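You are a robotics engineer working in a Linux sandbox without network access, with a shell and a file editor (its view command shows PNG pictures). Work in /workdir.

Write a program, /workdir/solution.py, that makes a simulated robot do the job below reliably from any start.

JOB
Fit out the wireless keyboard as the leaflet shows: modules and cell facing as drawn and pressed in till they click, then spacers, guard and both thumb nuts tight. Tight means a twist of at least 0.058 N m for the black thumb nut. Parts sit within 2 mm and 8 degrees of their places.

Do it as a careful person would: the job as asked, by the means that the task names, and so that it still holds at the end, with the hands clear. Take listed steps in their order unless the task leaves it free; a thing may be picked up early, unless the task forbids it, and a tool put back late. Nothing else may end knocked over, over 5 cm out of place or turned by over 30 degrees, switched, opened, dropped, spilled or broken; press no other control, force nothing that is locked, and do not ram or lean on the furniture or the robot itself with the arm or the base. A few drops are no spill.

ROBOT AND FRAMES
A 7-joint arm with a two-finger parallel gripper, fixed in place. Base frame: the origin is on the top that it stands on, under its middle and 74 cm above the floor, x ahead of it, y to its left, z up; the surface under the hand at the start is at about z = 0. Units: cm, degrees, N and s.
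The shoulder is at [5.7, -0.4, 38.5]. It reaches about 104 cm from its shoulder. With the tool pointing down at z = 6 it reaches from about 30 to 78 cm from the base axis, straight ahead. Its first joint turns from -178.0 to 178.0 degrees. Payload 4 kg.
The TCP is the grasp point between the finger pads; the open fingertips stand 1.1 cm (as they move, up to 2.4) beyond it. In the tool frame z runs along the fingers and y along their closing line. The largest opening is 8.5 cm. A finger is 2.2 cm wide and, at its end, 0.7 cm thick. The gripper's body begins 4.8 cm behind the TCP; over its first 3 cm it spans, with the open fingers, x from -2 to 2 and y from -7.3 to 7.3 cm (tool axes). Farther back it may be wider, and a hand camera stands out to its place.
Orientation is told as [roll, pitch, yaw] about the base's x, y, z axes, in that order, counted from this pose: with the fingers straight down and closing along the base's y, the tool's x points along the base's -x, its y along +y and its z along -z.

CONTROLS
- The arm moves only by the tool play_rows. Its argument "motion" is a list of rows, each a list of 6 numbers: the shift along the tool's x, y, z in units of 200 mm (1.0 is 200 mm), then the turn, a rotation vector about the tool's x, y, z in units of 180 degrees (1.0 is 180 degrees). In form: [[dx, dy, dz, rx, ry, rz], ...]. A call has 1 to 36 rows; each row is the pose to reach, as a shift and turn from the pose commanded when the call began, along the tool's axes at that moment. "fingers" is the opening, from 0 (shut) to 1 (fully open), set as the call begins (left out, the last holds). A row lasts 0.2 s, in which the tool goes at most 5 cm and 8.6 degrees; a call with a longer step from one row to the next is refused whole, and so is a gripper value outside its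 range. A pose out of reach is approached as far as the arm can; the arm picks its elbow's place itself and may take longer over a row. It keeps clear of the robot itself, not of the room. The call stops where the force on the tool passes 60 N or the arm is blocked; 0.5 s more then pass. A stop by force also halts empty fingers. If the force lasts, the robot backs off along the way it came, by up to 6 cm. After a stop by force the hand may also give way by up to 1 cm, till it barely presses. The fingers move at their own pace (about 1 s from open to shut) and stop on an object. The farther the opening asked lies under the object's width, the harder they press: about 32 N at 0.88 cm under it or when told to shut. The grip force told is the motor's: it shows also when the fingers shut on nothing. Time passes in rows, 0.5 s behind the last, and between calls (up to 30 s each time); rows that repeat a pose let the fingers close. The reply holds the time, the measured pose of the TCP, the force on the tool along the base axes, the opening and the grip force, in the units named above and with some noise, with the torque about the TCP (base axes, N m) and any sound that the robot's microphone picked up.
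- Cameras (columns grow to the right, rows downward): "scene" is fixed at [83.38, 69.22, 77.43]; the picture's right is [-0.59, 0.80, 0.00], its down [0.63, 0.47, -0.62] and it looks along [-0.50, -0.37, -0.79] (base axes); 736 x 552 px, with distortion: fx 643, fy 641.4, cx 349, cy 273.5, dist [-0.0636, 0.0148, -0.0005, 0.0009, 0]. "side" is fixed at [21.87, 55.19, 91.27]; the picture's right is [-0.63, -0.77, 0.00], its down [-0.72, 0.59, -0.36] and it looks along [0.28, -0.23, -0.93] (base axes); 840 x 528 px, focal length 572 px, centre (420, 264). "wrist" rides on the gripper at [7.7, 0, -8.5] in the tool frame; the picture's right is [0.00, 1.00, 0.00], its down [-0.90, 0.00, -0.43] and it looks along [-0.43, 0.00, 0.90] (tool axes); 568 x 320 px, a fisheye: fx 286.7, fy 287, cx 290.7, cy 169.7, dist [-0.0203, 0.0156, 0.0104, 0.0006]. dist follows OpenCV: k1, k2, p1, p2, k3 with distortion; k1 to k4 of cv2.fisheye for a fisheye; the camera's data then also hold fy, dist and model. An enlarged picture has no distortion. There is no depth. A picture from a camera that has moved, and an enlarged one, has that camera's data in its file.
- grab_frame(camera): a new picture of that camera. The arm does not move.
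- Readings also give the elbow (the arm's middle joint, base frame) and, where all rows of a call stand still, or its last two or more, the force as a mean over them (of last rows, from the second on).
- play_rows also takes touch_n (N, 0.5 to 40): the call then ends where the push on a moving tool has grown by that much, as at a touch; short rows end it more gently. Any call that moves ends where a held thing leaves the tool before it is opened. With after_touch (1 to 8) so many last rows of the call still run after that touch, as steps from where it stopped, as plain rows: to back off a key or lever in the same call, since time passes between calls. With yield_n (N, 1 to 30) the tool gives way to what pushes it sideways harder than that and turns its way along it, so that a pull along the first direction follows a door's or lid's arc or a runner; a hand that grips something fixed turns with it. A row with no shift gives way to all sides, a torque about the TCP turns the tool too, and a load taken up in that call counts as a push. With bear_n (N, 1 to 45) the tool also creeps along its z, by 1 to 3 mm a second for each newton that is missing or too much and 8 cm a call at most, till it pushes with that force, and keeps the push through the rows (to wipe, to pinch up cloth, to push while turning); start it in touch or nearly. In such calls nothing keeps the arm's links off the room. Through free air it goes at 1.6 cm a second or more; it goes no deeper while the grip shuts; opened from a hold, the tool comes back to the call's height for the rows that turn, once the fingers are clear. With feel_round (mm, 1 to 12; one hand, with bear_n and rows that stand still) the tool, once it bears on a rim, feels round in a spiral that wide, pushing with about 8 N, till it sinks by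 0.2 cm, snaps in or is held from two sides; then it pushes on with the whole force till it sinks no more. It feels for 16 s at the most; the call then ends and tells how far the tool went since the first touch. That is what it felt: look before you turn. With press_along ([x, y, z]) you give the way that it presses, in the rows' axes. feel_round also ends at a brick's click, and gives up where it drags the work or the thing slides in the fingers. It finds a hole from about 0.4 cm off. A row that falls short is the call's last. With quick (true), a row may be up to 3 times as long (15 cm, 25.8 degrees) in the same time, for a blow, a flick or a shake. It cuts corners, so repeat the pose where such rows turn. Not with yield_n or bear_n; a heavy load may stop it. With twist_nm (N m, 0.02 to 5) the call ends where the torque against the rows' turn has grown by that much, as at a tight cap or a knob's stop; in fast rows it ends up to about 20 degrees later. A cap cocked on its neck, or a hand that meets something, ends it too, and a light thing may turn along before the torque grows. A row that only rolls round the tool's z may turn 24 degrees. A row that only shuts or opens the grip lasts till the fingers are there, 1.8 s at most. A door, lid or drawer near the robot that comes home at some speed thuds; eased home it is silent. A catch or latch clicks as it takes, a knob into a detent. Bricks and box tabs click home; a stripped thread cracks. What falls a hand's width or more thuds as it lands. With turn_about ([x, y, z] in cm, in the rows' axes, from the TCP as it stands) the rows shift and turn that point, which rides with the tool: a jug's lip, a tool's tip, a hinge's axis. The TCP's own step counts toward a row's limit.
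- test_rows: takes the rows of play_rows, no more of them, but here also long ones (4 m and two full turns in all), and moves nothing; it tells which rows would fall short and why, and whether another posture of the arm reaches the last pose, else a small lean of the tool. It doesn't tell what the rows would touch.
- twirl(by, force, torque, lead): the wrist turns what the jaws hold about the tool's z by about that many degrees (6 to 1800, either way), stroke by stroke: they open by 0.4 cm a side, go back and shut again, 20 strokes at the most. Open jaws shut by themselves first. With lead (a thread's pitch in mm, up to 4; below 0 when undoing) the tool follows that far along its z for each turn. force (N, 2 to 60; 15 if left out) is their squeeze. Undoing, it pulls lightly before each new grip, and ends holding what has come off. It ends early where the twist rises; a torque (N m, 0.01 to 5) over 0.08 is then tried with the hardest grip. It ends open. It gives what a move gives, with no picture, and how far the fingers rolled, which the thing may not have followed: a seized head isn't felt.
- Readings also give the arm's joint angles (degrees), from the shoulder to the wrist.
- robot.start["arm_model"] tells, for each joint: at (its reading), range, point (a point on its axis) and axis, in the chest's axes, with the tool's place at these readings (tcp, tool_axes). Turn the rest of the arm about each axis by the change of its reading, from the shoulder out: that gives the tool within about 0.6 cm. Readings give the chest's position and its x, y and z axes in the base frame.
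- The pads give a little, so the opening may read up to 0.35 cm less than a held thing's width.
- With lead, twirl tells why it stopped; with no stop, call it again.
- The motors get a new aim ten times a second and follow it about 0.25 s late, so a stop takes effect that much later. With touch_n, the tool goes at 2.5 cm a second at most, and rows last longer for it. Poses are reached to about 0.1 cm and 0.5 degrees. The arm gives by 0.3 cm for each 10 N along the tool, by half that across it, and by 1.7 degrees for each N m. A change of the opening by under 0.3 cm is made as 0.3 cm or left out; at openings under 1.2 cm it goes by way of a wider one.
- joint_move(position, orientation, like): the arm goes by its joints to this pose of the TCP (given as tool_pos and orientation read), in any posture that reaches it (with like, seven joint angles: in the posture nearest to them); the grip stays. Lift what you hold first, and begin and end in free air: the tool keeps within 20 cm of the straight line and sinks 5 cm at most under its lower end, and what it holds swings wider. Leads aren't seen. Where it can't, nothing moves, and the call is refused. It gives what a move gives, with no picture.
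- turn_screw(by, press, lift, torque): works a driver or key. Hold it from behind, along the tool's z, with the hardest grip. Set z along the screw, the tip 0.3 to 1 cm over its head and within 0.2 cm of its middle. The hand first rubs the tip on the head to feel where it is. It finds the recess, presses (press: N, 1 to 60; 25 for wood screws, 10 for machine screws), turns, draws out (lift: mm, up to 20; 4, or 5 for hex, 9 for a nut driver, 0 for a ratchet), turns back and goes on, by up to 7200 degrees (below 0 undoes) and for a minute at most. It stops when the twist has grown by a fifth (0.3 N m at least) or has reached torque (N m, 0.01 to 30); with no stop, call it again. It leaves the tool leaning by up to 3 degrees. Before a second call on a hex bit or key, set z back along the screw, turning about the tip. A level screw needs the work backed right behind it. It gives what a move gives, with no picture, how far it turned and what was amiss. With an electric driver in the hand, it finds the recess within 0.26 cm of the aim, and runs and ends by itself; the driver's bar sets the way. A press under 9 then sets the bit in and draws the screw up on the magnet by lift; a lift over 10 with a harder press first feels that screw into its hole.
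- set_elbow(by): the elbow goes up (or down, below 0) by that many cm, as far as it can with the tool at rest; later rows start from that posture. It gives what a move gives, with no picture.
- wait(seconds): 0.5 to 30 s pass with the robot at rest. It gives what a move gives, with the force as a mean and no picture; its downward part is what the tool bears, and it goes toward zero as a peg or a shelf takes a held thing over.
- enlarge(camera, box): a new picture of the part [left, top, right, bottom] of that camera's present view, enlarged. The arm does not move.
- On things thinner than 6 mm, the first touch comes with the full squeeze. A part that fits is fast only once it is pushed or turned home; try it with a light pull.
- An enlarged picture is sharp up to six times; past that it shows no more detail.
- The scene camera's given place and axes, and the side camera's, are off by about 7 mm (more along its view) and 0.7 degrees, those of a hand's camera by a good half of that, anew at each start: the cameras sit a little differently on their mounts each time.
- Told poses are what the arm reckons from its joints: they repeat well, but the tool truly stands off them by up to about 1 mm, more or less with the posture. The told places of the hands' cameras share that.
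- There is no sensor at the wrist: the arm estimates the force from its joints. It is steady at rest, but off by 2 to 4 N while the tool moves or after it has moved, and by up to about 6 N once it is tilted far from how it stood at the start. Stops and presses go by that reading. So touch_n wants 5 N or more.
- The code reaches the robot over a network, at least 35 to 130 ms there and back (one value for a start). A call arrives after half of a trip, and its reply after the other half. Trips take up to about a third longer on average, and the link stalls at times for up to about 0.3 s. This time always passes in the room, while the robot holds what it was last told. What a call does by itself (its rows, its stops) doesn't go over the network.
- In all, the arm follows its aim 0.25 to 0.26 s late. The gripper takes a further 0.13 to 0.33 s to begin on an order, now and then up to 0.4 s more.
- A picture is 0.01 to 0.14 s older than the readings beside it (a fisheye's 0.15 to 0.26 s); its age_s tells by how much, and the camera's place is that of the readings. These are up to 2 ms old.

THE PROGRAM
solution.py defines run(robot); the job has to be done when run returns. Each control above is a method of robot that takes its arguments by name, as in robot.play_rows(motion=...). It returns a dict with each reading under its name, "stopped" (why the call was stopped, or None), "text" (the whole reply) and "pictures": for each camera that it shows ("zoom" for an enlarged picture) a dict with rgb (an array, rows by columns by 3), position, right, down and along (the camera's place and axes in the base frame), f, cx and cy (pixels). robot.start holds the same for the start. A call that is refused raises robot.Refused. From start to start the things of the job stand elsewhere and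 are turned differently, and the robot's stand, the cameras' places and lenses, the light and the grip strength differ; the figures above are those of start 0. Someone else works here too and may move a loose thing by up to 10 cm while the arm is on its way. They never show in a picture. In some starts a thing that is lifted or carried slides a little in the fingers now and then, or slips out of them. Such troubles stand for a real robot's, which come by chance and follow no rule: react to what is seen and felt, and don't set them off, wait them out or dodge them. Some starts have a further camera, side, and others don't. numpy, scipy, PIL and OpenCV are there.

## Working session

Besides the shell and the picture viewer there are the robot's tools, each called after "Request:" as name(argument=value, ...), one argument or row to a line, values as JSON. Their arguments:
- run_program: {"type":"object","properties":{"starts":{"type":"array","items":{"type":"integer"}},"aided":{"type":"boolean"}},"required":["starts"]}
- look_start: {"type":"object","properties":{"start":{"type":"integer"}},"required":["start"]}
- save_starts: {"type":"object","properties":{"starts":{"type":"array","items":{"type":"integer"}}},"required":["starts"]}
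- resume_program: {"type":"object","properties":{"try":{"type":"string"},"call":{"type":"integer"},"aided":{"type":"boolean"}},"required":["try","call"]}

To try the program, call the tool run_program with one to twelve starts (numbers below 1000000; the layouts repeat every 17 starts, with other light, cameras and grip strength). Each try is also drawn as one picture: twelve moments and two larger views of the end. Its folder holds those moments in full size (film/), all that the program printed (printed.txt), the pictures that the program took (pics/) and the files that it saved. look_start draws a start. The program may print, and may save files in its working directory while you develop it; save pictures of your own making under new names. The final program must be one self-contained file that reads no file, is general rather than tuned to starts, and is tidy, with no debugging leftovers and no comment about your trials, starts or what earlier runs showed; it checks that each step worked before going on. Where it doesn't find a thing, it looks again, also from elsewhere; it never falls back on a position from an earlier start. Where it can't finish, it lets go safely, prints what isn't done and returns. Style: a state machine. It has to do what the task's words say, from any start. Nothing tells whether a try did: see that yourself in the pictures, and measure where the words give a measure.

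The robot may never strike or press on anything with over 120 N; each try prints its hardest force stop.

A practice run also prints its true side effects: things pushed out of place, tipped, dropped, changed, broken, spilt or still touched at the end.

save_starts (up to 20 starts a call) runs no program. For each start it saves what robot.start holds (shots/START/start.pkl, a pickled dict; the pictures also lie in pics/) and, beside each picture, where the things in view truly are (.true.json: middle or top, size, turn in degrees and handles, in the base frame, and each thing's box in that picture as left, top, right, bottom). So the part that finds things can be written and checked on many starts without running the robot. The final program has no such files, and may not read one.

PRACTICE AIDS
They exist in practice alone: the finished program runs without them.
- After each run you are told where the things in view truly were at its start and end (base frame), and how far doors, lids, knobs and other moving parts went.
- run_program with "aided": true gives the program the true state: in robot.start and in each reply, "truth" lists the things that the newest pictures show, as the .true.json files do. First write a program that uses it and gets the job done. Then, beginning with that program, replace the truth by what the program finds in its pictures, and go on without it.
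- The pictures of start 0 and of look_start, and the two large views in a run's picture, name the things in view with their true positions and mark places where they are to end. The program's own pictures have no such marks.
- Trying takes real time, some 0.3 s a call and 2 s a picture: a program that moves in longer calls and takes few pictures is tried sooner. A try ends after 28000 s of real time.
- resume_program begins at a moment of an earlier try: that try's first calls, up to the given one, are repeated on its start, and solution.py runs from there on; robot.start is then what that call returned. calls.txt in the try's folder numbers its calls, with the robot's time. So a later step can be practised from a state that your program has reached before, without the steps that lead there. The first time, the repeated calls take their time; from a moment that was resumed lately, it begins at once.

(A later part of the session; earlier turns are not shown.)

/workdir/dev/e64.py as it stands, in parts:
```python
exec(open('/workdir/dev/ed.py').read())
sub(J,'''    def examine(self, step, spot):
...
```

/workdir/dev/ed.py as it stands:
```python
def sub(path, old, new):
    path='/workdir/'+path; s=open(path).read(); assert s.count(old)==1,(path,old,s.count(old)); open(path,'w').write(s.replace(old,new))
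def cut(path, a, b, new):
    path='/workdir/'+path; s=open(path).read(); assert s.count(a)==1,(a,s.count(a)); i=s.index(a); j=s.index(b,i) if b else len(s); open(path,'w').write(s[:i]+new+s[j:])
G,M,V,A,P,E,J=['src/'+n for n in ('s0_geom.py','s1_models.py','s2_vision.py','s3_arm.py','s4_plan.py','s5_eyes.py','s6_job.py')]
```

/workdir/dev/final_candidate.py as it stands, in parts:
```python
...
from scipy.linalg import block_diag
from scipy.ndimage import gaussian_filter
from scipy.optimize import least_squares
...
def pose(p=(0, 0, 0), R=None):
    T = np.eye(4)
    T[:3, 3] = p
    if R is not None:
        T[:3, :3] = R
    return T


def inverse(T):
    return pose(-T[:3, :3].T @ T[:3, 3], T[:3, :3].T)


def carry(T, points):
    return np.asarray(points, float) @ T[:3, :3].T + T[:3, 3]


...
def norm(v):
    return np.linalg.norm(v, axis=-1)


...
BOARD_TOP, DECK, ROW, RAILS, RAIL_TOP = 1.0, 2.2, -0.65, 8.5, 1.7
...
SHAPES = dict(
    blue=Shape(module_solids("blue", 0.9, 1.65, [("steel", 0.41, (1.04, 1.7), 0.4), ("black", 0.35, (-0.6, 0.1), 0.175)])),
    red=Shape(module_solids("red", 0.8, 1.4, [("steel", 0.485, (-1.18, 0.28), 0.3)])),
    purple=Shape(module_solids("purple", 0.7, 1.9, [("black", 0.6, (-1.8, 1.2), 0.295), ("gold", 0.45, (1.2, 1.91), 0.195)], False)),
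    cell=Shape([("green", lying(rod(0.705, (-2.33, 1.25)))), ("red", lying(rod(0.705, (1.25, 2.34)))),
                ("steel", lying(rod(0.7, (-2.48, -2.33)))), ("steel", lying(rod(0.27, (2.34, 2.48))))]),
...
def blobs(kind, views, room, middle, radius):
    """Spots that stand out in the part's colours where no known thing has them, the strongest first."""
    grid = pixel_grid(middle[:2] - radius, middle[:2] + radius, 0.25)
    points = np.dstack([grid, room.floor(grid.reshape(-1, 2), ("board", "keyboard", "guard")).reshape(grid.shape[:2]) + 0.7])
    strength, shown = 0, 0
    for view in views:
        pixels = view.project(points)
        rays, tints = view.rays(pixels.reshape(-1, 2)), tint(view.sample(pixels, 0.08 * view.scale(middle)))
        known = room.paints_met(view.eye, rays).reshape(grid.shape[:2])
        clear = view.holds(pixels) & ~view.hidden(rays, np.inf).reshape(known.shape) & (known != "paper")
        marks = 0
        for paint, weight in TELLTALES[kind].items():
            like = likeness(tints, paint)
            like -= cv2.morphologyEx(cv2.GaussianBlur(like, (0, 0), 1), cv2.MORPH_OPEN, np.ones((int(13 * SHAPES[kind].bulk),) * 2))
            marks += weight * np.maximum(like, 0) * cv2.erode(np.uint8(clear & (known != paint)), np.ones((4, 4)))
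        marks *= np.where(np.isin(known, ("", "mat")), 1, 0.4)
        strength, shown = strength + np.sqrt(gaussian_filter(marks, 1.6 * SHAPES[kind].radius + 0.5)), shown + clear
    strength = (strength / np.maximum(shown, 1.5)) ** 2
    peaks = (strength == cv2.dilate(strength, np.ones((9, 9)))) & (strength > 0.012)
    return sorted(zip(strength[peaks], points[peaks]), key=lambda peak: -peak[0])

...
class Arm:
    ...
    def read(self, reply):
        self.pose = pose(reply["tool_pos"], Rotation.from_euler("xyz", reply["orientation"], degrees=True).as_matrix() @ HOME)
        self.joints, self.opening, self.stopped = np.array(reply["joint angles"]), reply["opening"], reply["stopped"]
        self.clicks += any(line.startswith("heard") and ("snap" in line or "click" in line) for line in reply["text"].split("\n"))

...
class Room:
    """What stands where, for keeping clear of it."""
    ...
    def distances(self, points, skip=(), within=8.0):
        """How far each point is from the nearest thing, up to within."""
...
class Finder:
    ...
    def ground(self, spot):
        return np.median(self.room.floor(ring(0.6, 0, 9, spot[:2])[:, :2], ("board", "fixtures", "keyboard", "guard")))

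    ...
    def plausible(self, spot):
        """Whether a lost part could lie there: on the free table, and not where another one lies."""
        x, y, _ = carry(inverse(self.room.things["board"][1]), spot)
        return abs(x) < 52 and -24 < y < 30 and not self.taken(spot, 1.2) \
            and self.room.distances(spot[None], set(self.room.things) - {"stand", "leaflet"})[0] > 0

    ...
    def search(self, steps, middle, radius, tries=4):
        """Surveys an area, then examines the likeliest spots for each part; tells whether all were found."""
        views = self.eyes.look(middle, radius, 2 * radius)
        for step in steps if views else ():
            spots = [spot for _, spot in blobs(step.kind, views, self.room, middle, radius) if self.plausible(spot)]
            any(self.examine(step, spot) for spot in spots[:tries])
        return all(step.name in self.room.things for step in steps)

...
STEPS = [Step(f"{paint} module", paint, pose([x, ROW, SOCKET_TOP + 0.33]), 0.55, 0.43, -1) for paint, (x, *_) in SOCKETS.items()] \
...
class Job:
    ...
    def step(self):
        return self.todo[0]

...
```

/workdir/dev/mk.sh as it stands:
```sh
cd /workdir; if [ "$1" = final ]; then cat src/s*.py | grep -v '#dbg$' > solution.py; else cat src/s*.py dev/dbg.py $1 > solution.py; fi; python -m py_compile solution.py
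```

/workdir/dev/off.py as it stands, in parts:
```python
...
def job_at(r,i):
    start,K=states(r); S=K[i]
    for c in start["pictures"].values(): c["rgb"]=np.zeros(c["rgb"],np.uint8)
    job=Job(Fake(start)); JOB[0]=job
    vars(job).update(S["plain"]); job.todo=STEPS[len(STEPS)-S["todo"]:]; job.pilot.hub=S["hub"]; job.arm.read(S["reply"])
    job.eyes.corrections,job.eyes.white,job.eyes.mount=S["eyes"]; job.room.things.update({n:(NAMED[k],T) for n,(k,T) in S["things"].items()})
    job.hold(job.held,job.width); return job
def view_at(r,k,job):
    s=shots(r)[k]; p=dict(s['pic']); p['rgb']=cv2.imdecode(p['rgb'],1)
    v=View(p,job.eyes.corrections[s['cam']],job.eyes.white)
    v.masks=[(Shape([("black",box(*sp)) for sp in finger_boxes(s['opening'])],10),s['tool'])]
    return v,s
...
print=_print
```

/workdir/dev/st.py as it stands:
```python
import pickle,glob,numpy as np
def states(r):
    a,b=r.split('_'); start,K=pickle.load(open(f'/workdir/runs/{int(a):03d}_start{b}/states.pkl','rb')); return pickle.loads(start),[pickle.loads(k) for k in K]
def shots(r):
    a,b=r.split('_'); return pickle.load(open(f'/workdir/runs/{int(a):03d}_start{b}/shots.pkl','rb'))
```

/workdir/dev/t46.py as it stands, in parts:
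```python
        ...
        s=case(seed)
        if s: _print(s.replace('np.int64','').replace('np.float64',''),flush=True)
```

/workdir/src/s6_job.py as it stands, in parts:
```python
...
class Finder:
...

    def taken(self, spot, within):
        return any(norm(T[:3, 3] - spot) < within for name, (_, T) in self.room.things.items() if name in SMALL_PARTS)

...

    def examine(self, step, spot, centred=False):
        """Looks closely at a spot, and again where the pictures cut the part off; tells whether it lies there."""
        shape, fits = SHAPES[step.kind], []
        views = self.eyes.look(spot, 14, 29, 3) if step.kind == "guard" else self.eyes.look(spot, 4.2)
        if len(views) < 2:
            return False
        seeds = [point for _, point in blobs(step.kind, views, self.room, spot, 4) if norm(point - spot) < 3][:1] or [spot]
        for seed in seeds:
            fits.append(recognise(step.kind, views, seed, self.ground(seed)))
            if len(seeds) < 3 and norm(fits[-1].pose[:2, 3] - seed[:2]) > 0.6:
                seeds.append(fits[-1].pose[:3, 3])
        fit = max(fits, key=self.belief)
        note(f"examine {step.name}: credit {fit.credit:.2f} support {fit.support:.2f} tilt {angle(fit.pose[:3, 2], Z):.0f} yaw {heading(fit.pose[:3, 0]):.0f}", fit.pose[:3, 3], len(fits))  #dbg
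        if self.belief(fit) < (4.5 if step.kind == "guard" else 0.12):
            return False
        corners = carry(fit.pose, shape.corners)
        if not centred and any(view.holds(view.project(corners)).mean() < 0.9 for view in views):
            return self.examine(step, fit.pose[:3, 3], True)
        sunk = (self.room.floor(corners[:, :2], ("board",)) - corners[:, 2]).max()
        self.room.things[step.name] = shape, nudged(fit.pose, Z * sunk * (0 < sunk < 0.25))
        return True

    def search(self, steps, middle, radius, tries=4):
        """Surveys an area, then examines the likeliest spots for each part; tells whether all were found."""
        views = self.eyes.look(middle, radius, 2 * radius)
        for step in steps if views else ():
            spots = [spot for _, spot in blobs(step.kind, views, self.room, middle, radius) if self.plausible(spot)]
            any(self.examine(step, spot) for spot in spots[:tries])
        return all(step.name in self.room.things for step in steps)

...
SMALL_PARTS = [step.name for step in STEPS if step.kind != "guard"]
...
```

View /workdir/v/b.png

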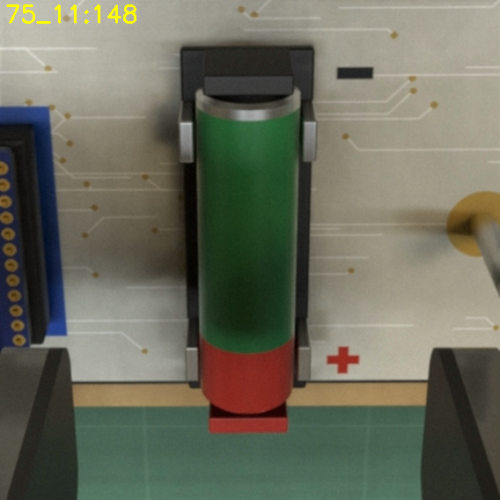

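View /workdir/v/a.png

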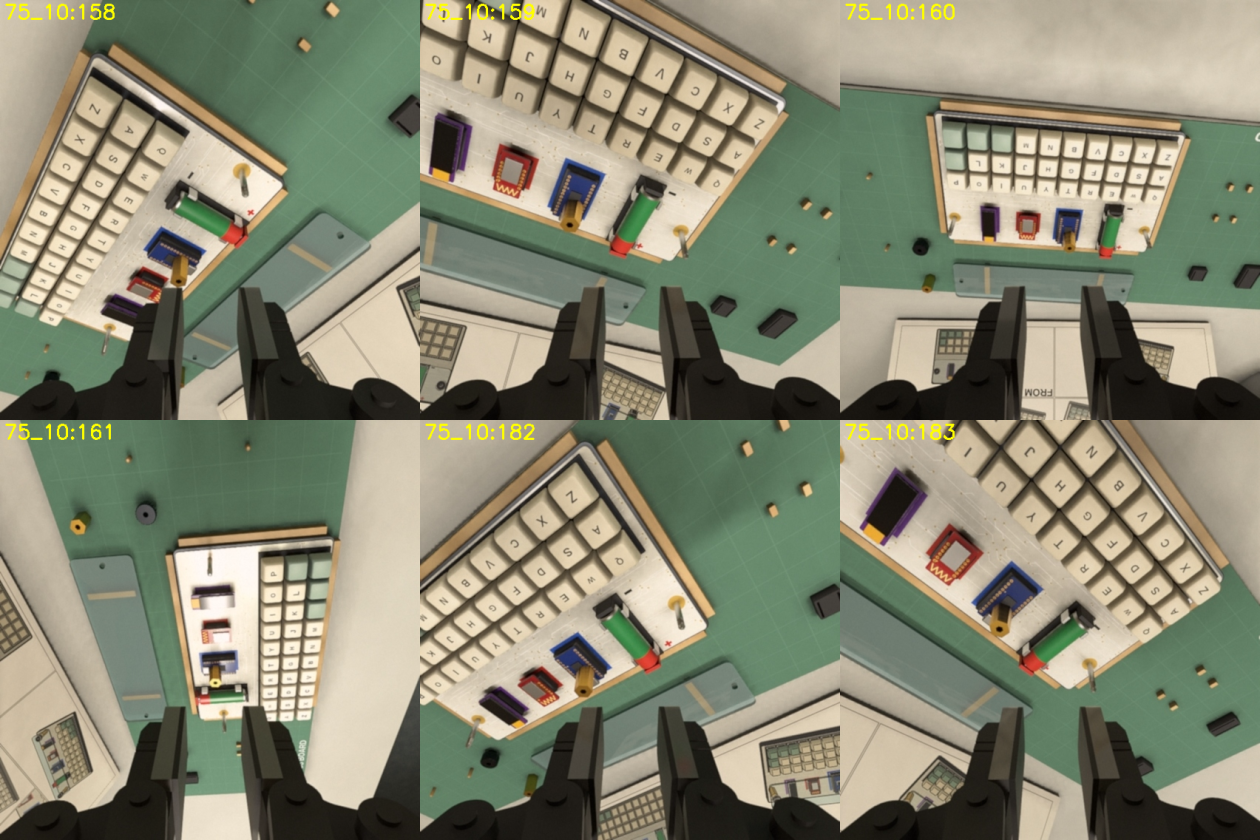

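```bash
cd /workdir; cat > dev/onmod.py <<'E'
exec(open('/workdir/dev/off.py').read())
import re
# every first wide search in the stress runs: which blobs lie on the keyboard, and which of them are passed over
for d in sorted(glob.glob('/workdir/runs/075_start*')+glob.glob('/workdir/runs/068_start*')):
    r=d.split('/')[-1]; r=str(int(r[:3]))+'_'+r.split('start')[1]
    L=open(d+'/log.txt').read().split('\n')
    for k,l in enumerate(L):
        m=re.match(r'   == \[(\d+)\] call \d+ locate (.*) t=',l)
        if not m or 'guard' in l: continue
        pics=[int(p) for p in re.findall(r'pic (\d+)',L[k+1])]
        if len(pics)<4: continue
        job=job_at(r,int(m[1])); step=[s for s in STEPS if s.name==m[2]][0]; job.room.things.pop(step.name,None)
        if job.last_seen is None: continue
        views=[view_at(r,p,job)[0] for p in pics[:2]]
        spot=np.r_[job.last_seen[:2,3],job.finder.ground(job.last_seen[:3,3])+0.7]
        B=blobs(step.kind,views,job.room,spot,11+SHAPES[step.kind].radius)[:4]
        j=k+1; last=None
        while L[j].startswith('   examine'): last=L[j]; j+=1
        true=np.array(re.search(r'\[(.*?)\]',last)[1].split(),float)
        print(r,m[1],m[2],' '.join(f"{s:.2f}{'*' if norm((p-true)[:2])<2 else ''}{'K' if p[2]>DECK else ''}{'' if job.finder.plausible(p) else '(skipped)'}" for s,p in B),flush=True)
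E
timeout 550 python dev/onmod.py
```

```text
68_0 25 red module 0.15*K 0.03 0.02 0.02
68_1 10 blue module 0.34* 0.14 0.11 0.10
68_1 21 red module 0.17*
68_1 131 left thumb nut 0.22*K 0.12 0.10 0.08
68_1 143 right thumb nut 0.58* 0.17 0.16 0.09K
68_12 102 right spacer 0.38*
68_12 142 left thumb nut 0.53* 0.08K 0.08 0.07
68_13 10 blue module 0.15*K 0.04 0.04 0.03K
68_13 31 red module 0.14(skipped) 0.02 0.02 0.02
68_13 33 red module 0.24(skipped) 0.02 0.02 0.02
68_13 35 red module 0.18*(skipped) 0.03 0.02 0.02K
68_13 101 left spacer 0.08*K
68_13 124 right spacer 0.18*
68_13 152 left thumb nut 0.25*K 0.11 0.09K 0.08K
68_14 94 left spacer 0.09*K
68_14 117 right spacer 0.24*
68_15 33 red module 0.18*K 0.02 0.02 0.02
68_15 101 right spacer 0.17*
68_15 123 left thumb nut 0.26*K 0.15 0.12 0.11
68_16 77 left spacer 0.30*
68_16 128 right thumb nut 0.55* 0.08 0.06K 0.05
68_5 7 blue module 0.50* 0.05K 0.05 0.04
68_5 28 red module 0.42* 0.04K 0.02K 0.01K
68_5 46 purple module 0.06*K 0.04 0.03K 0.02
68_5 98 left spacer 0.01*K
68_5 121 right spacer 0.34*
68_5 157 left thumb nut 0.25*K 0.08 0.06K 0.05K
68_5 169 right thumb nut 0.62* 0.08 0.05 0.05
68_8 7 blue module 0.32* 0.08 0.07 0.06K
68_8 22 red module 0.06*K 0.02K 0.02 0.01K
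68_8 44 purple module 0.10*K 0.10*K 0.04 0.03K(skipped)
68_8 132 left thumb nut 0.23*K 0.09K 0.09 0.08
68_9 42 purple module 0.19* 0.18* 0.03(skipped) 0.03
68_9 51 purple module 0.17* 0.06 0.06 0.04
75_10 13 blue module 0.41* 0.07K 0.06K 0.05
75_10 58 purple module 0.14* 0.03 0.02 0.02
75_10 68 purple module 0.10*K 0.02 0.02 0.02K(skipped)
75_10 104 left spacer 0.01K(skipped)
75_10 106 left spacer 
75_10 151 left thumb nut 0.19*K 0.11 0.07 0.05
75_11 34 red module 0.11* 0.02K 0.01 0.01K
75_11 86 cell 0.19* 0.16* 0.02K 0.02
75_11 104 left spacer 0.18* 0.02K
75_11 146 left thumb nut 0.23*K 0.09 0.08K 0.06
75_2 14 blue module 0.46* 0.07 0.07 0.07
75_2 32 red module 0.03*K
75_2 50 purple module 0.03 0.03*K 0.03K 0.03K
75_2 77 cell 0.10*K
75_2 152 left thumb nut 0.27*K 0.10 0.09K 0.07
75_3 10 blue module 0.14* 0.07 0.06 0.06
75_3 30 red module 0.17*
75_3 34 red module 0.15*K 0.02 0.02 0.02
75_3 80 cell 0.19* 0.02 0.01 0.01
75_3 95 left spacer 0.02*K
75_4 10 blue module 0.43* 0.06 0.06K 0.05K
75_4 49 purple module 0.06*K 0.04 0.03K(skipped) 0.03
75_4 73 cell 0.12*K 0.02K 0.01 0.01
75_4 120 right spacer 0.38*
75_4 152 left thumb nut 0.17*K 0.08 0.08K 0.06
75_6 25 red module 0.20* 0.03 0.02 0.02
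75_6 46 purple module 0.03*K 0.03K 0.03 0.03K(skipped)
75_6 84 left spacer 0.02K(skipped)
75_6 113 right spacer 0.04*
75_6 147 left thumb nut 0.23*K 0.08 0.08 0.07K
75_6 159 right thumb nut 0.11 0.11 0.11 0.06K
75_7 16 blue module 0.45* 0.12 0.10 0.10
75_7 49 purple module 0.12*K 0.03K 0.02 0.02
75_7 91 left spacer 0.01*K
75_7 160 right thumb nut 0.65* 0.05 0.05 0.05
75_9 6 blue module 0.39* 0.04 0.04(skipped) 0.03K
75_9 34 red module 0.02*K 0.02 0.02K 0.02
75_9 55 purple module 0.10 0.08 0.08 0.07*
75_9 109 left spacer 0.07*K
75_9 161 left thumb nut 0.26*K 0.25 0.25 0.21
```

```bash
cd /workdir; sed -n '/\[31\] call/,/\[37\] call/p' runs/068_start13/log.txt | cut -c1-200; sed -n '/\[84\] call/,/\[86\] call/p' runs/075_start6/log.txt | cut -c1-200; cat > dev/onmod2.py <<'E'
exec(open('/workdir/dev/off.py').read())
import re
for r,i,name,pics in (('75_10',104,'left spacer',(158,159)),('75_10',106,'left spacer',(182,183)),('75_6',84,'left spacer',None),('68_13',31,'red module',None),('68_13',33,'red module',None),('68_5',98,'left spacer',None),('75_7',91,'left spacer',None),('75_3',95,'left spacer',None)):
    job=job_at(r,i); step=[s for s in STEPS if s.name==name][0]; job.room.things.pop(name,None)
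    if not pics:
        L=open(glob.glob(f'/workdir/runs/{int(r.split("_")[0]):03d}_start{r.split("_")[1]}')[0]+'/log.txt').read().split('\n')
        k=[k for k,l in enumerate(L) if f'== [{i}] ' in l][0]; pics=[int(p) for p in re.findall(r'pic (\d+)',L[k+1])][:2]
    views=[view_at(r,p,job)[0] for p in pics]
    spot=np.r_[job.last_seen[:2,3],job.finder.ground(job.last_seen[:3,3])+0.7]
    floor=Room.floor
    for extra in (0,1):
        Room.floor=(lambda s,sp,n: floor(s,sp,tuple(n)+tuple(st.name for st in STEPS[:4] if st.name in job.fitted))) if extra else floor
        B=blobs(step.kind,views,job.room,spot,11+SHAPES[step.kind].radius)[:3]
        print(r,i,pics,extra,[(round(s,3),carry(inverse(job.kit),p).round(1).tolist(),job.finder.plausible(p)) for s,p in B])
    Room.floor=floor
E
python dev/onmod2.py | sed 's/np.float64//g;s/np.//g'
```

```text
   == [31] call 292 locate red module t=528 (pic 68) (pic 69)
   examine red module: credit -0.11 support 0.07 tilt 48 yaw 45 [49.3  11.09  3.23] 1 (pic 70) (pic 71) (pic 72) (pic 73)
   examine red module: credit -0.00 support 0.00 tilt 48 yaw -94 [42.59 22.13  1.09] 3 (pic 74) (pic 75)
   examine red module: credit -0.12 support 0.08 tilt 54 yaw -34 [36.7  19.97  0.59] 3 (pic 76) (pic 77)
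   examine red module: credit -0.00 support 0.00 tilt 48 yaw -54 [34.66 15.    1.09] 3 (pic 78) (pic 79) (pic 80) (pic 81)
   examine red module: credit -0.11 support 0.10 tilt 56 yaw -137 [63.26  5.7   1.83] 3 (pic 82) (pic 83)
   examine red module: credit -0.00 support 0.00 tilt 72 yaw -126 [41.96 22.28  2.56] 3 (pic 84) (pic 85) (pic 86) (pic 87)
   examine red module: credit -0.13 support 0.24 tilt 88 yaw 52 [38.68  1.72  2.39] 2 (pic 88) (pic 89)
   examine red module: credit -0.00 support 0.00 tilt 48 yaw -26 [28.37  7.36  1.09] 3 (pic 90) (pic 91) (pic 92) (pic 93)
   examine red module: credit -0.15 support 0.13 tilt 117 yaw -45 [40.85 -6.79  0.71] 3 (pic 94) (pic 95) (pic 96) (pic 97)
   examine red module: credit -0.08 support 0.04 tilt 90 yaw -22 [ 19.61 -12.59   1.4 ] 1 (pic 98) (pic 99)
   examine red module: credit -0.13 support 0.09 tilt 90 yaw 135 [ 26.33 -19.09   1.4 ] 2 (pic 100) (pic 101) (pic 102) (pic 103) (pic 104) (pic 105)
   examine red module: credit -0.16 support 0.24 tilt 112 yaw -54 [42.81 19.24 -0.15] 3 (pic 106) (pic 107) (pic 108) (pic 109) (pic 110) (pic 111) (pic 112) (pic 113)
!! locate: the red module was not found
   == [32] call 430 recover red module t=805
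   == [33] call 430 locate red module t=805 (pic 114) (pic 115)
   examine red module: credit 0.60 support 0.83 tilt 149 yaw 23 [54.51 13.36  1.58] 3 (pic 116) (pic 117) (pic 118) (pic 119)
   examine red module: credit -0.08 support 0.06 tilt 48 yaw -121 [35.39 17.43  1.09] 3 (pic 120) (pic 121)
   examine red module: credit -0.08 support 0.38 tilt 126 yaw 131 [38.99 24.32 -0.96] 3 (pic 122) (pic 123)
   examine red module: credit 0.09 support 0.33 tilt 118 yaw 140 [52.48 -1.3   0.78] 3 (pic 124) (pic 125) (pic 126) (pic 127)
   examine red module: credit -0.11 support 0.23 tilt 61 yaw -23 [39.4   2.64  2.93] 3 (pic 128) (pic 129)
   examine red module: credit -0.11 support 0.09 tilt 67 yaw 45 [63.65  6.73  0.74] 2 (pic 130) (pic 131)
   examine red module: credit -0.00 support 0.00 tilt 53 yaw -61 [46.05 24.48  1.35] 3 (pic 132) (pic 133)
   examine red module: credit -0.08 support 0.08 tilt 48 yaw -65 [43.86 16.51  3.02] 3 (pic 134) (pic 135) (pic 136) (pic 137)
   examine red module: credit -0.12 support 0.31 tilt 55 yaw -137 [39.08  2.31  3.02] 2 (pic 138) (pic 139)
   examine red module: credit -0.09 support 0.06 tilt 48 yaw 46 [29.47  6.37  1.08] 3 (pic 140) (pic 141) (pic 142) (pic 143)
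   examine red module: credit -0.11 support 0.21 tilt 92 yaw 44 [38.87  1.78  2.24] 2 (pic 144) (pic 145)
   examine red module: credit -0.00 support 0.00 tilt 48 yaw 147 [33.2  12.6   1.09] 3 (pic 146) (pic 147) (pic 148) (pic 149) (pic 150) (pic 151) (pic 152) (pic 153)
   examine red module: credit -0.14 support 0.15 tilt 116 yaw -83 [41.11 17.48  0.16] 2 (pic 154) (pic 155)
   examine red module: credit -0.00 support 0.00 tilt 48 yaw 39 [65.57  4.83  1.09] 3 (pic 156) (pic 157) (pic 158) (pic 159) (pic 160) (pic 161) (pic 162) (pic 163)
!! locate: the red module was not found
   == [34] call 581 recover red module t=1126
   == [35] call 581 locate red module t=1126 (pic 164) (pic 165)
   examine red module: credit -0.14 support 0.16 tilt 71 yaw 36 [48.44 10.27  1.47] 2 (pic 166) (pic 167) (pic 168) (pic 169)
   examine red module: credit -0.00 support 0.00 tilt 48 yaw -111 [42.01 22.91  1.09] 3 (pic 170) (pic 171)
   examine red module: credit -0.00 support 0.00 tilt 48 yaw -151 [42.3  17.95  1.09] 3 (pic 172) (pic 173)
   examine red module: credit -0.00 support 0.00 tilt 48 yaw -129 [36.61 19.81  1.09] 3 (pic 174) (pic 175) (pic 176) (pic 177)
   examine red module: credit -0.00 support 0.00 tilt 57 yaw -93 [41.43 20.29  2.25] 3 (pic 178) (pic 179)
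   examine red module: credit -0.14 support 0.20 tilt 48 yaw 48 [39.19  2.11  3.22] 2 (pic 180) (pic 181)
   examine red module: credit -0.11 support 0.17 tilt 114 yaw 178 [ 42.82 -13.24  -0.33] 3 (pic 182) (pic 183)
   examine red module: credit -0.13 support 0.22 tilt 103 yaw 167 [62.91  6.85 -0.63] 3 (pic 184) (pic 185) (pic 186) (pic 187)
   examine red module: credit -0.07 support 0.22 tilt 81 yaw 44 [38.96  2.01  2.6 ] 2 (pic 188) (pic 189)
   examine red module: credit -0.03 support 0.02 tilt 48 yaw -96 [28.49  9.3   1.09] 3 (pic 190) (pic 191) (pic 192) (pic 193)
   examine red module: credit -0.14 support 0.26 tilt 60 yaw 172 [38.74  1.87  3.08] 2 (pic 194) (pic 195) (pic 196) (pic 197)
   examine red module: credit -0.06 support 0.04 tilt 90 yaw 55 [21.87 -1.13  1.4 ] 2 (pic 198) (pic 199)
   examine red module: credit -0.06 support 0.04 tilt 110 yaw -42 [ 20.99 -13.48  -0.22] 3 (pic 200) (pic 201) (pic 202) (pic 203)
   examine red module: credit -0.03 support 0.02 tilt 75 yaw -79 [ 25.98 -19.85   1.66] 3 (pic 204) (pic 205) (pic 206) (pic 207)
   examine red module: credit 1.86 support 0.61 tilt 157 yaw -157 [54.56 13.33  1.28] 2
   == [36] call 714 pick red module t=1388
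   grasp width 2.8 open 3.9 lean 23 work 6.0 cost 6.43 (pic 208)
   hover support 0.62 [-0.07  0.05  0.    0.29  0.04  0.35]
   shut 2.8 25.7 (pic 209)
   held support 0.90 [ 0.07  0.02 -0.03  0.67  4.    0.28]
   == [37] call 729 lay_down red module t=1418
   == [84] call 587 locate left spacer t=996 (pic 120) (pic 121)
   examine left spacer: credit -0.09 support 0.25 tilt 165 yaw -28 [38.18 38.47  2.74] 1 (pic 122) (pic 123) (pic 124) (pic 125) (pic 126) (pic 127)
   examine left spacer: credit 2.05 support 0.97 tilt 90 yaw 140 [30.94 35.34  2.57] 1
   == [85] call 611 pick left spacer t=1027
   grasp width 1.2 open 2.3 lean 35 work 1.0 cost 2.32 (pic 128)
   hover support 1.00 [ 0.06  0.03  0.   -0.15  0.04  0.04]
   shut 1.2 24.3
   aside [ 0.  -0.4  0.3]
!! pick: the left spacer has left the fingers
   == [86] call 625 recover left spacer t=1060
75_10 104 (158, 159) 0 [((0.013), [-1.6, 0.2, 3.6], False)]
75_10 104 (158, 159) 1 []
75_10 106 (182, 183) 0 []
75_10 106 (182, 183) 1 [((0.016), [-1.9, -0.1, 4.0], False)]
75_6 84 [122, 123] 0 [((0.024), [6.0, 0.4, 3.6], False)]
75_6 84 [122, 123] 1 []
68_13 31 [70, 71] 0 [((0.138), [12.4, -1.4, 1.7], False), ((0.021), [6.4, 13.8, 0.8], True_), ((0.02), [11.9, 11.8, 0.8], True_)]
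68_13 31 [70, 71] 1 [((0.138), [12.4, -1.4, 1.7], False), ((0.021), [6.4, 13.8, 0.8], True_), ((0.02), [11.9, 11.8, 0.8], True_)]
68_13 33 [116, 117] 0 [((0.244), [12.6, -1.2, 1.7], False), ((0.021), [1.3, 12.9, 0.8], True_), ((0.016), [5.7, 13.8, 0.8], True_)]
68_13 33 [116, 117] 1 [((0.244), [12.6, -1.2, 1.7], False), ((0.021), [1.3, 12.9, 0.8], True_), ((0.016), [5.7, 13.8, 0.8], True_)]
68_5 98 [159, 160] 0 [((0.013), [-2.6, 0.8, 2.9], True_)]
68_5 98 [159, 160] 1 [((0.014), [-2.5, 0.6, 4.0], True_)]
75_7 91 [132, 133] 0 [((0.012), [2.0, 0.5, 2.9], True_)]
75_7 91 [132, 133] 1 [((0.018), [2.3, 0.8, 4.0], True_)]
75_3 95 [148, 149] 0 [((0.022), [-3.6, -0.3, 2.9], True_)]
75_3 95 [148, 149] 1 [((0.023), [-3.6, -0.3, 2.9], True_)]
```

```bash
cd /workdir; cp -r src dev/src_075; python - <<'E'
exec(open('/workdir/dev/ed.py').read())
cut(J,'    def taken(self, spot, within):','    def examine(self','''    def neighbours(self, spot, within):
        return [shape for name, (shape, T) in self.room.things.items() if name in SMALL_PARTS and norm(T[:3, 3] - spot) < within]

    def plausible(self, shape, spot):
        """Whether a lost part could lie there: on the free table, and not where its twin lies."""
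        x, y, _ = carry(inverse(self.room.things["board"][1]), spot)
        return abs(x) < 52 and -24 < y < 30 and shape not in self.neighbours(spot, 1.2) \\
            and self.room.distances(spot[None], set(self.room.things) - {"stand", "leaflet"})[0] > 0

    def belief(self, shape, fit):
        """How well a fit is borne out; less if it lies on another part, and not at all in its twin or under the ground."""
        spot = fit.pose[:3, 3]
        others = self.neighbours(spot, 0.9)
        return fit.credit * fit.support * 0.3 ** len(others) * (shape not in others and spot[2] > self.ground(spot) - 0.15)

''')
sub(J,'fit = max(fits, key=self.belief)','fit = max(fits, key=lambda fit: self.belief(shape, fit))')
sub(J,'if self.belief(fit) <','if self.belief(shape, fit) <')
sub(J,'if self.plausible(spot)]','if self.plausible(SHAPES[step.kind], spot)]')
sub(V,'''            marks += weight * np.maximum(like, 0) * cv2.erode(np.uint8(clear & (known != paint)), np.ones((4, 4)))
''','''            alike = binary_opening(known == paint, np.ones((2, 2)))
            marks += weight * np.maximum(like, 0) * cv2.erode(np.uint8(clear & ~alike), np.ones((4, 4)))
''')
sub(G,'from scipy.ndimage import gaussian_filter','from scipy.ndimage import binary_opening, gaussian_filter')
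E
sed -n 1,40p src/s6_job.py | grep -n "def "; cat > dev/onmod3.py <<'E'
exec(open('/workdir/dev/off.py').read())
import re
opening=binary_opening
def both(kind,views,room,spot,radius):
    global binary_opening
    out=[]
    for f in (lambda a,b:a,opening):
        binary_opening=f; out.append(blobs(kind,views,room,spot,radius))
    return out
def show(B,job,step,true):
    B=[(s,p) for s,p in B if job.finder.plausible(SHAPES[step.kind],p)]
    k=[k for k,(s,p) in enumerate(B) if min(norm((p-t)[:2]) for t in true)<2]
    others=[s for j,(s,p) in enumerate(B) if j not in k]+[0]
    return (k[0] if k else 9, B[k[0]][0] if k else 0, others[0])
mode=sys.argv[1]
for d in sorted(glob.glob('/workdir/runs/075_start*')+glob.glob('/workdir/runs/068_start*') if mode=='lost' else glob.glob('/workdir/runs/07[34]_start*')):
    r=d.split('/')[-1]; r=str(int(r[:3]))+'_'+r.split('start')[1]
    L=open(d+'/log.txt').read().split('\n')
    if mode=='survey':
        job=job_at(r,3); things=dict(job.room.things)
        k=[k for k,l in enumerate(L) if 'examine guard' in l][0]; a=[int(p) for p in re.findall(r'pic (\d+)',L[k])]
        k=[k for k,l in enumerate(L) if 'examine blue' in l][0]; b=[int(p) for p in re.findall(r'pic (\d+)',L[k-1])]
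        for s in SMALL_PARTS: job.room.things.pop(s,None)
        line=''
        for side,pics in ((1,a[:2]),(-1,b[:2])):
            views=[view_at(r,p,job)[0] for p in pics]
            for step in [s for s in STEPS if s.side==side and s.name in things]:
                true=[things[s.name][1][:3,3] for s in STEPS if s.kind==step.kind and s.name in things]
                o,n=(show(B,job,step,true) for B in both(step.kind,views,job.room,carry(job.kit,[22*side,0,BOARD_TOP]),19))
                if o[0] or n[0] or n[2]>0.6*n[1]: line+=f' {step.name} {o[0]}:{o[1]:.2f}/{o[2]:.2f}->{n[0]}:{n[1]:.2f}/{n[2]:.2f};'
                job.room.things[step.name]=things[step.name]
        print(r,line,flush=True); continue
    for k,l in enumerate(L):
        m=re.match(r'   == \[(\d+)\] call \d+ locate (.*) t=',l)
        if not m or 'guard' in l: continue
        pics=[int(p) for p in re.findall(r'pic (\d+)',L[k+1])]
        if len(pics)<4: continue
        job=job_at(r,int(m[1])); step=[s for s in STEPS if s.name==m[2]][0]; job.room.things.pop(step.name,None)
        if job.last_seen is None: continue
        views=[view_at(r,p,job)[0] for p in pics[:2]]
        spot=np.r_[job.last_seen[:2,3],job.finder.ground(job.last_seen[:3,3])+0.7]
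        j=k+1
        while ' pick ' not in L[j] and 'press_home' not in L[j] and 'end_step' not in L[j] and 'take_nut' not in L[j] and j<len(L)-1: j+=1
        true=np.array(re.search(r'\[(.*?)\]',L[j-1])[1].split(),float)
        o,n=(show(B,job,step,[true]) for B in both(step.kind,views,job.room,spot,11+SHAPES[step.kind].radius))
        if o[0] or n[0] or o[1]<0.05 or n[2]>0.6*n[1]: print(r,m[1],m[2],f'{o[0]}:{o[1]:.3f}/{o[2]:.3f} -> {n[0]}:{n[1]:.3f}/{n[2]:.3f}',flush=True)
E
(timeout 500 python dev/onmod3.py survey > v/c1.txt 2>&1 &) ; timeout 500 python dev/onmod3.py lost; sleep 30; cat v/c1.txt
```

```text
9:    def __init__(self, eyes, room):
12:    def ground(self, spot):
15:    def neighbours(self, spot, within):
18:    def plausible(self, shape, spot):
24:    def belief(self, shape, fit):
30:    def examine(self, step, spot, centred=False):
68_5 46 purple module 0:0.057/0.043 -> 1:0.058/0.063
68_5 98 left spacer 0:0.013/0.000 -> 0:0.049/0.021
68_8 22 red module 0:0.065/0.021 -> 0:0.068/0.061
75_10 68 purple module 0:0.097/0.023 -> 0:0.114/0.072
75_10 104 left spacer 0:0.013/0.000 -> 0:0.062/0.000
75_10 106 left spacer 9:0.000/0.000 -> 0:0.065/0.000
75_2 32 red module 0:0.033/0.000 -> 1:0.033/0.035
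75_2 50 purple module 1:0.030/0.031 -> 1:0.031/0.061
75_3 95 left spacer 0:0.022/0.000 -> 0:0.023/0.000
75_4 49 purple module 0:0.058/0.042 -> 0:0.069/0.042
75_6 46 purple module 0:0.031/0.031 -> 2:0.031/0.060
75_6 84 left spacer 9:0.000/0.024 -> 9:0.000/0.024
75_6 113 right spacer 0:0.045/0.000 -> 0:0.045/0.013
75_6 159 right thumb nut 9:0.000/0.111 -> 9:0.000/0.111
75_7 91 left spacer 0:0.012/0.000 -> 0:0.014/0.000
75_9 34 red module 0:0.023/0.022 -> 1:0.023/0.046
75_9 55 purple module 3:0.068/0.097 -> 3:0.068/0.097
75_9 161 left thumb nut 0:0.263/0.252 -> 0:0.263/0.252
73_228  left thumb nut 0:0.53/0.45->0:0.53/0.45; red module 0:0.14/0.12->0:0.14/0.12;
73_232 
73_233  red module 0:0.05/0.05->0:0.05/0.05; purple module 0:0.08/0.05->0:0.08/0.05;
73_234 
73_235  red module 0:0.13/0.08->0:0.13/0.08; purple module 0:0.05/0.03->0:0.05/0.03;
73_236 
73_237 
73_238 
73_239 
73_240  purple module 0:0.07/0.05->0:0.07/0.06;
73_244 
```

```bash
cd /workdir; sleep 100; cat v/c1.txt | tail -13; python - <<'E'
exec(open('/workdir/dev/ed.py').read())
sub(V,'''            alike = binary_opening(known == paint, np.ones((2, 2)))
            marks += weight * np.maximum(like, 0) * cv2.erode(np.uint8(clear & ~alike), np.ones((4, 4)))
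''','''            # The modules' gold pads are too small to be taken for a part, so they are not left out.
            expected = binary_opening(known == paint, np.ones((2, 2))) if paint == "gold" else known == paint
            marks += weight * np.maximum(like, 0) * cv2.erode(np.uint8(clear & ~expected), np.ones((4, 4)))
''')
E
timeout 400 python dev/onmod3.py lost; sed -n '/\[159\] call/,/\[161\] call/p' runs/075_start6/log.txt | cut -c1-200
```

```text
73_245 
74_241  red module 1:0.07/0.07->1:0.07/0.07;
74_242  red module 0:0.12/0.10->0:0.12/0.10;
74_243  left thumb nut 0:0.48/0.46->0:0.48/0.46; purple module 0:0.07/0.05->0:0.07/0.05;
74_246  red module 1:0.08/0.08->1:0.08/0.08; purple module 0:0.06/0.04->0:0.06/0.05;
74_247  red module 0:0.12/0.08->0:0.12/0.08;
74_248 
74_249 
74_250  red module 1:0.07/0.07->1:0.07/0.07;
74_251 
74_252  red module 0:0.14/0.09->0:0.14/0.09;
74_253 
74_254  cell 0:0.26/0.24->0:0.26/0.24;
68_5 46 purple module 0:0.057/0.043 -> 0:0.057/0.043
68_5 98 left spacer 0:0.013/0.000 -> 0:0.049/0.021
75_10 104 left spacer 0:0.013/0.000 -> 0:0.062/0.000
75_10 106 left spacer 9:0.000/0.000 -> 0:0.065/0.000
75_2 32 red module 0:0.033/0.000 -> 0:0.033/0.000
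75_2 50 purple module 1:0.030/0.031 -> 1:0.030/0.031
75_3 95 left spacer 0:0.022/0.000 -> 0:0.023/0.000
75_4 49 purple module 0:0.058/0.042 -> 0:0.058/0.042
75_6 46 purple module 0:0.031/0.031 -> 0:0.031/0.031
75_6 84 left spacer 9:0.000/0.024 -> 9:0.000/0.024
75_6 113 right spacer 0:0.045/0.000 -> 0:0.045/0.013
75_6 159 right thumb nut 9:0.000/0.111 -> 9:0.000/0.111
75_7 91 left spacer 0:0.012/0.000 -> 0:0.014/0.000
75_9 34 red module 0:0.023/0.022 -> 0:0.023/0.022
75_9 55 purple module 3:0.068/0.097 -> 3:0.068/0.097
75_9 161 left thumb nut 0:0.263/0.252 -> 0:0.263/0.252
   == [159] call 1017 locate right thumb nut t=1892 (pic 205) (pic 206)
   examine right thumb nut: credit -0.20 support 0.18 tilt 63 yaw 39 [38.96 49.37  4.58] 1 (pic 207) (pic 208) (pic 209) (pic 210)
   examine right thumb nut: credit -0.07 support 0.05 tilt 60 yaw 78 [50.72 56.55  0.82] 3 (pic 211) (pic 212)
   examine right thumb nut: credit -0.17 support 0.15 tilt 60 yaw -140 [50.51 51.03  0.81] 1 (pic 213) (pic 214)
   examine right thumb nut: credit -0.18 support 0.27 tilt 90 yaw 63 [48.4  49.41  0.78] 2 (pic 215) (pic 216) (pic 217) (pic 218)
   examine right thumb nut: credit -0.00 support 0.00 tilt 60 yaw -121 [50.88 47.22  0.82] 3 (pic 219) (pic 220)
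   examine right thumb nut: credit -0.07 support 0.06 tilt 55 yaw 25 [50.5  57.01  0.66] 2 (pic 221) (pic 222)
   examine right thumb nut: credit -0.15 support 0.18 tilt 106 yaw -115 [48.01 48.52  1.17] 3 (pic 223) (pic 224)
   examine right thumb nut: credit -0.08 support 0.32 tilt 104 yaw 123 [48.19 30.12  1.56] 1 (pic 225) (pic 226) (pic 227) (pic 228)
   examine right thumb nut: credit -0.06 support 0.05 tilt 90 yaw -167 [25.7  67.16  0.78] 2 (pic 229) (pic 230)
   examine right thumb nut: credit -0.06 support 0.05 tilt 60 yaw 1 [25.93 64.1   0.82] 2 (pic 231) (pic 232)
   examine right thumb nut: credit -0.18 support 0.15 tilt 60 yaw -64 [26.14 64.99  0.83] 1 (pic 233) (pic 234)
   examine right thumb nut: credit -0.16 support 0.15 tilt 60 yaw 74 [26.1  60.44  0.82] 1 (pic 235) (pic 236) (pic 237) (pic 238)
   examine right thumb nut: credit -0.07 support 0.10 tilt 90 yaw 93 [62.05 26.59  0.78] 1 (pic 239) (pic 240)
   examine right thumb nut: credit -0.06 support 0.09 tilt 60 yaw -60 [65.39 53.25  0.82] 3 (pic 241) (pic 242)
   examine right thumb nut: credit -0.17 support 0.21 tilt 60 yaw 147 [36.08 34.07  2.87] 3 (pic 243) (pic 244)
   examine right thumb nut: credit -0.00 support 0.00 tilt 90 yaw 153 [50.94 51.47  0.78] 3 (pic 245) (pic 246) (pic 247) (pic 248)
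   examine right thumb nut: credit -0.00 support 0.00 tilt 117 yaw -175 [40.68 48.96  1.68] 3 (pic 249) (pic 250)
   examine right thumb nut: credit -0.00 support 0.00 tilt 117 yaw 63 [50.83 50.67  1.01] 3 (pic 251) (pic 252)
   examine right thumb nut: credit -0.08 support 0.07 tilt 118 yaw -147 [50.53 66.88  1.1 ] 1 (pic 253) (pic 254)
   examine right thumb nut: credit -0.24 support 0.14 tilt 60 yaw -163 [43.49 45.82  3.07] 3 (pic 255) (pic 256) (pic 257) (pic 258)
   examine right thumb nut: credit 0.87 support 0.65 tilt 90 yaw -32 [14.09 85.29  0.81] 1
   == [160] call 1189 pick right thumb nut t=2218
   grasp width 1.6 open 2.7 lean 56 work 1.0 cost 3.08 (pic 259)
   hover support 0.59 [-0.03 -0.01  0.01 -0.04  0.01 -0.34]
   shut 1.6 24.9 (pic 260)
   held support 0.59 [ 0.07 -0.02 -0.04  0.08  0.04 -0.29]
   == [161] call 1202 lay_down right thumb nut t=2240
```

```bash
cd /workdir; sh dev/mk.sh final; python dev/lint.py; cp solution.py dev/final_candidate.py; grep -nE "dbg|note\(|open\(|pickle|truth|start [0-9]|trial|earlier run" solution.py; sed -n 1,60p solution.py
```

```text
undefined set()
longest 151 lines 2043
"""Fits out the wireless keyboard: three modules, the cell, two spacers, the guard and two thumb nuts.

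Lengths are in cm, angles in degrees, and poses are 4 x 4 matrices in the robot's base frame.
Every thing is known as a set of painted convex solids. The same solids serve to find it in the
pictures and to keep the hand clear of it.
"""
import collections
import functools
import itertools

import cv2
import numpy as np
from scipy.linalg import block_diag
from scipy.ndimage import binary_opening, gaussian_filter
from scipy.optimize import least_squares
from scipy.spatial import ConvexHull
from scipy.spatial.transform import Rotation

X, Y, Z = np.eye(3)


class Setback(Exception):
    """A step did not work; the state machine decides how to go on."""


class Refusal(Setback):
    """The robot would not take an order, and nothing moved."""


# A reckoning that comes to nothing, as on a picture that shows too little, counts as a setback too.
SETBACKS = (Setback, ValueError, LookupError, cv2.error)


# ---------------------------------------------------------------- geometry

def turn(vector):
    return cv2.Rodrigues(np.radians(np.asarray(vector, float)))[0]


def turn_of(R):
    return np.degrees(Rotation.from_matrix(R[:3, :3]).as_rotvec())


def pose(p=(0, 0, 0), R=None):
    T = np.eye(4)
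    T[:3, 3] = p
    if R is not None:
        T[:3, :3] = R
    return T


def inverse(T):
    return pose(-T[:3, :3].T @ T[:3, 3], T[:3, :3].T)


def carry(T, points):
    return np.asarray(points, float) @ T[:3, :3].T + T[:3, 3]


def nudged(T, shift=(0, 0, 0), spin=(0, 0, 0)):
```

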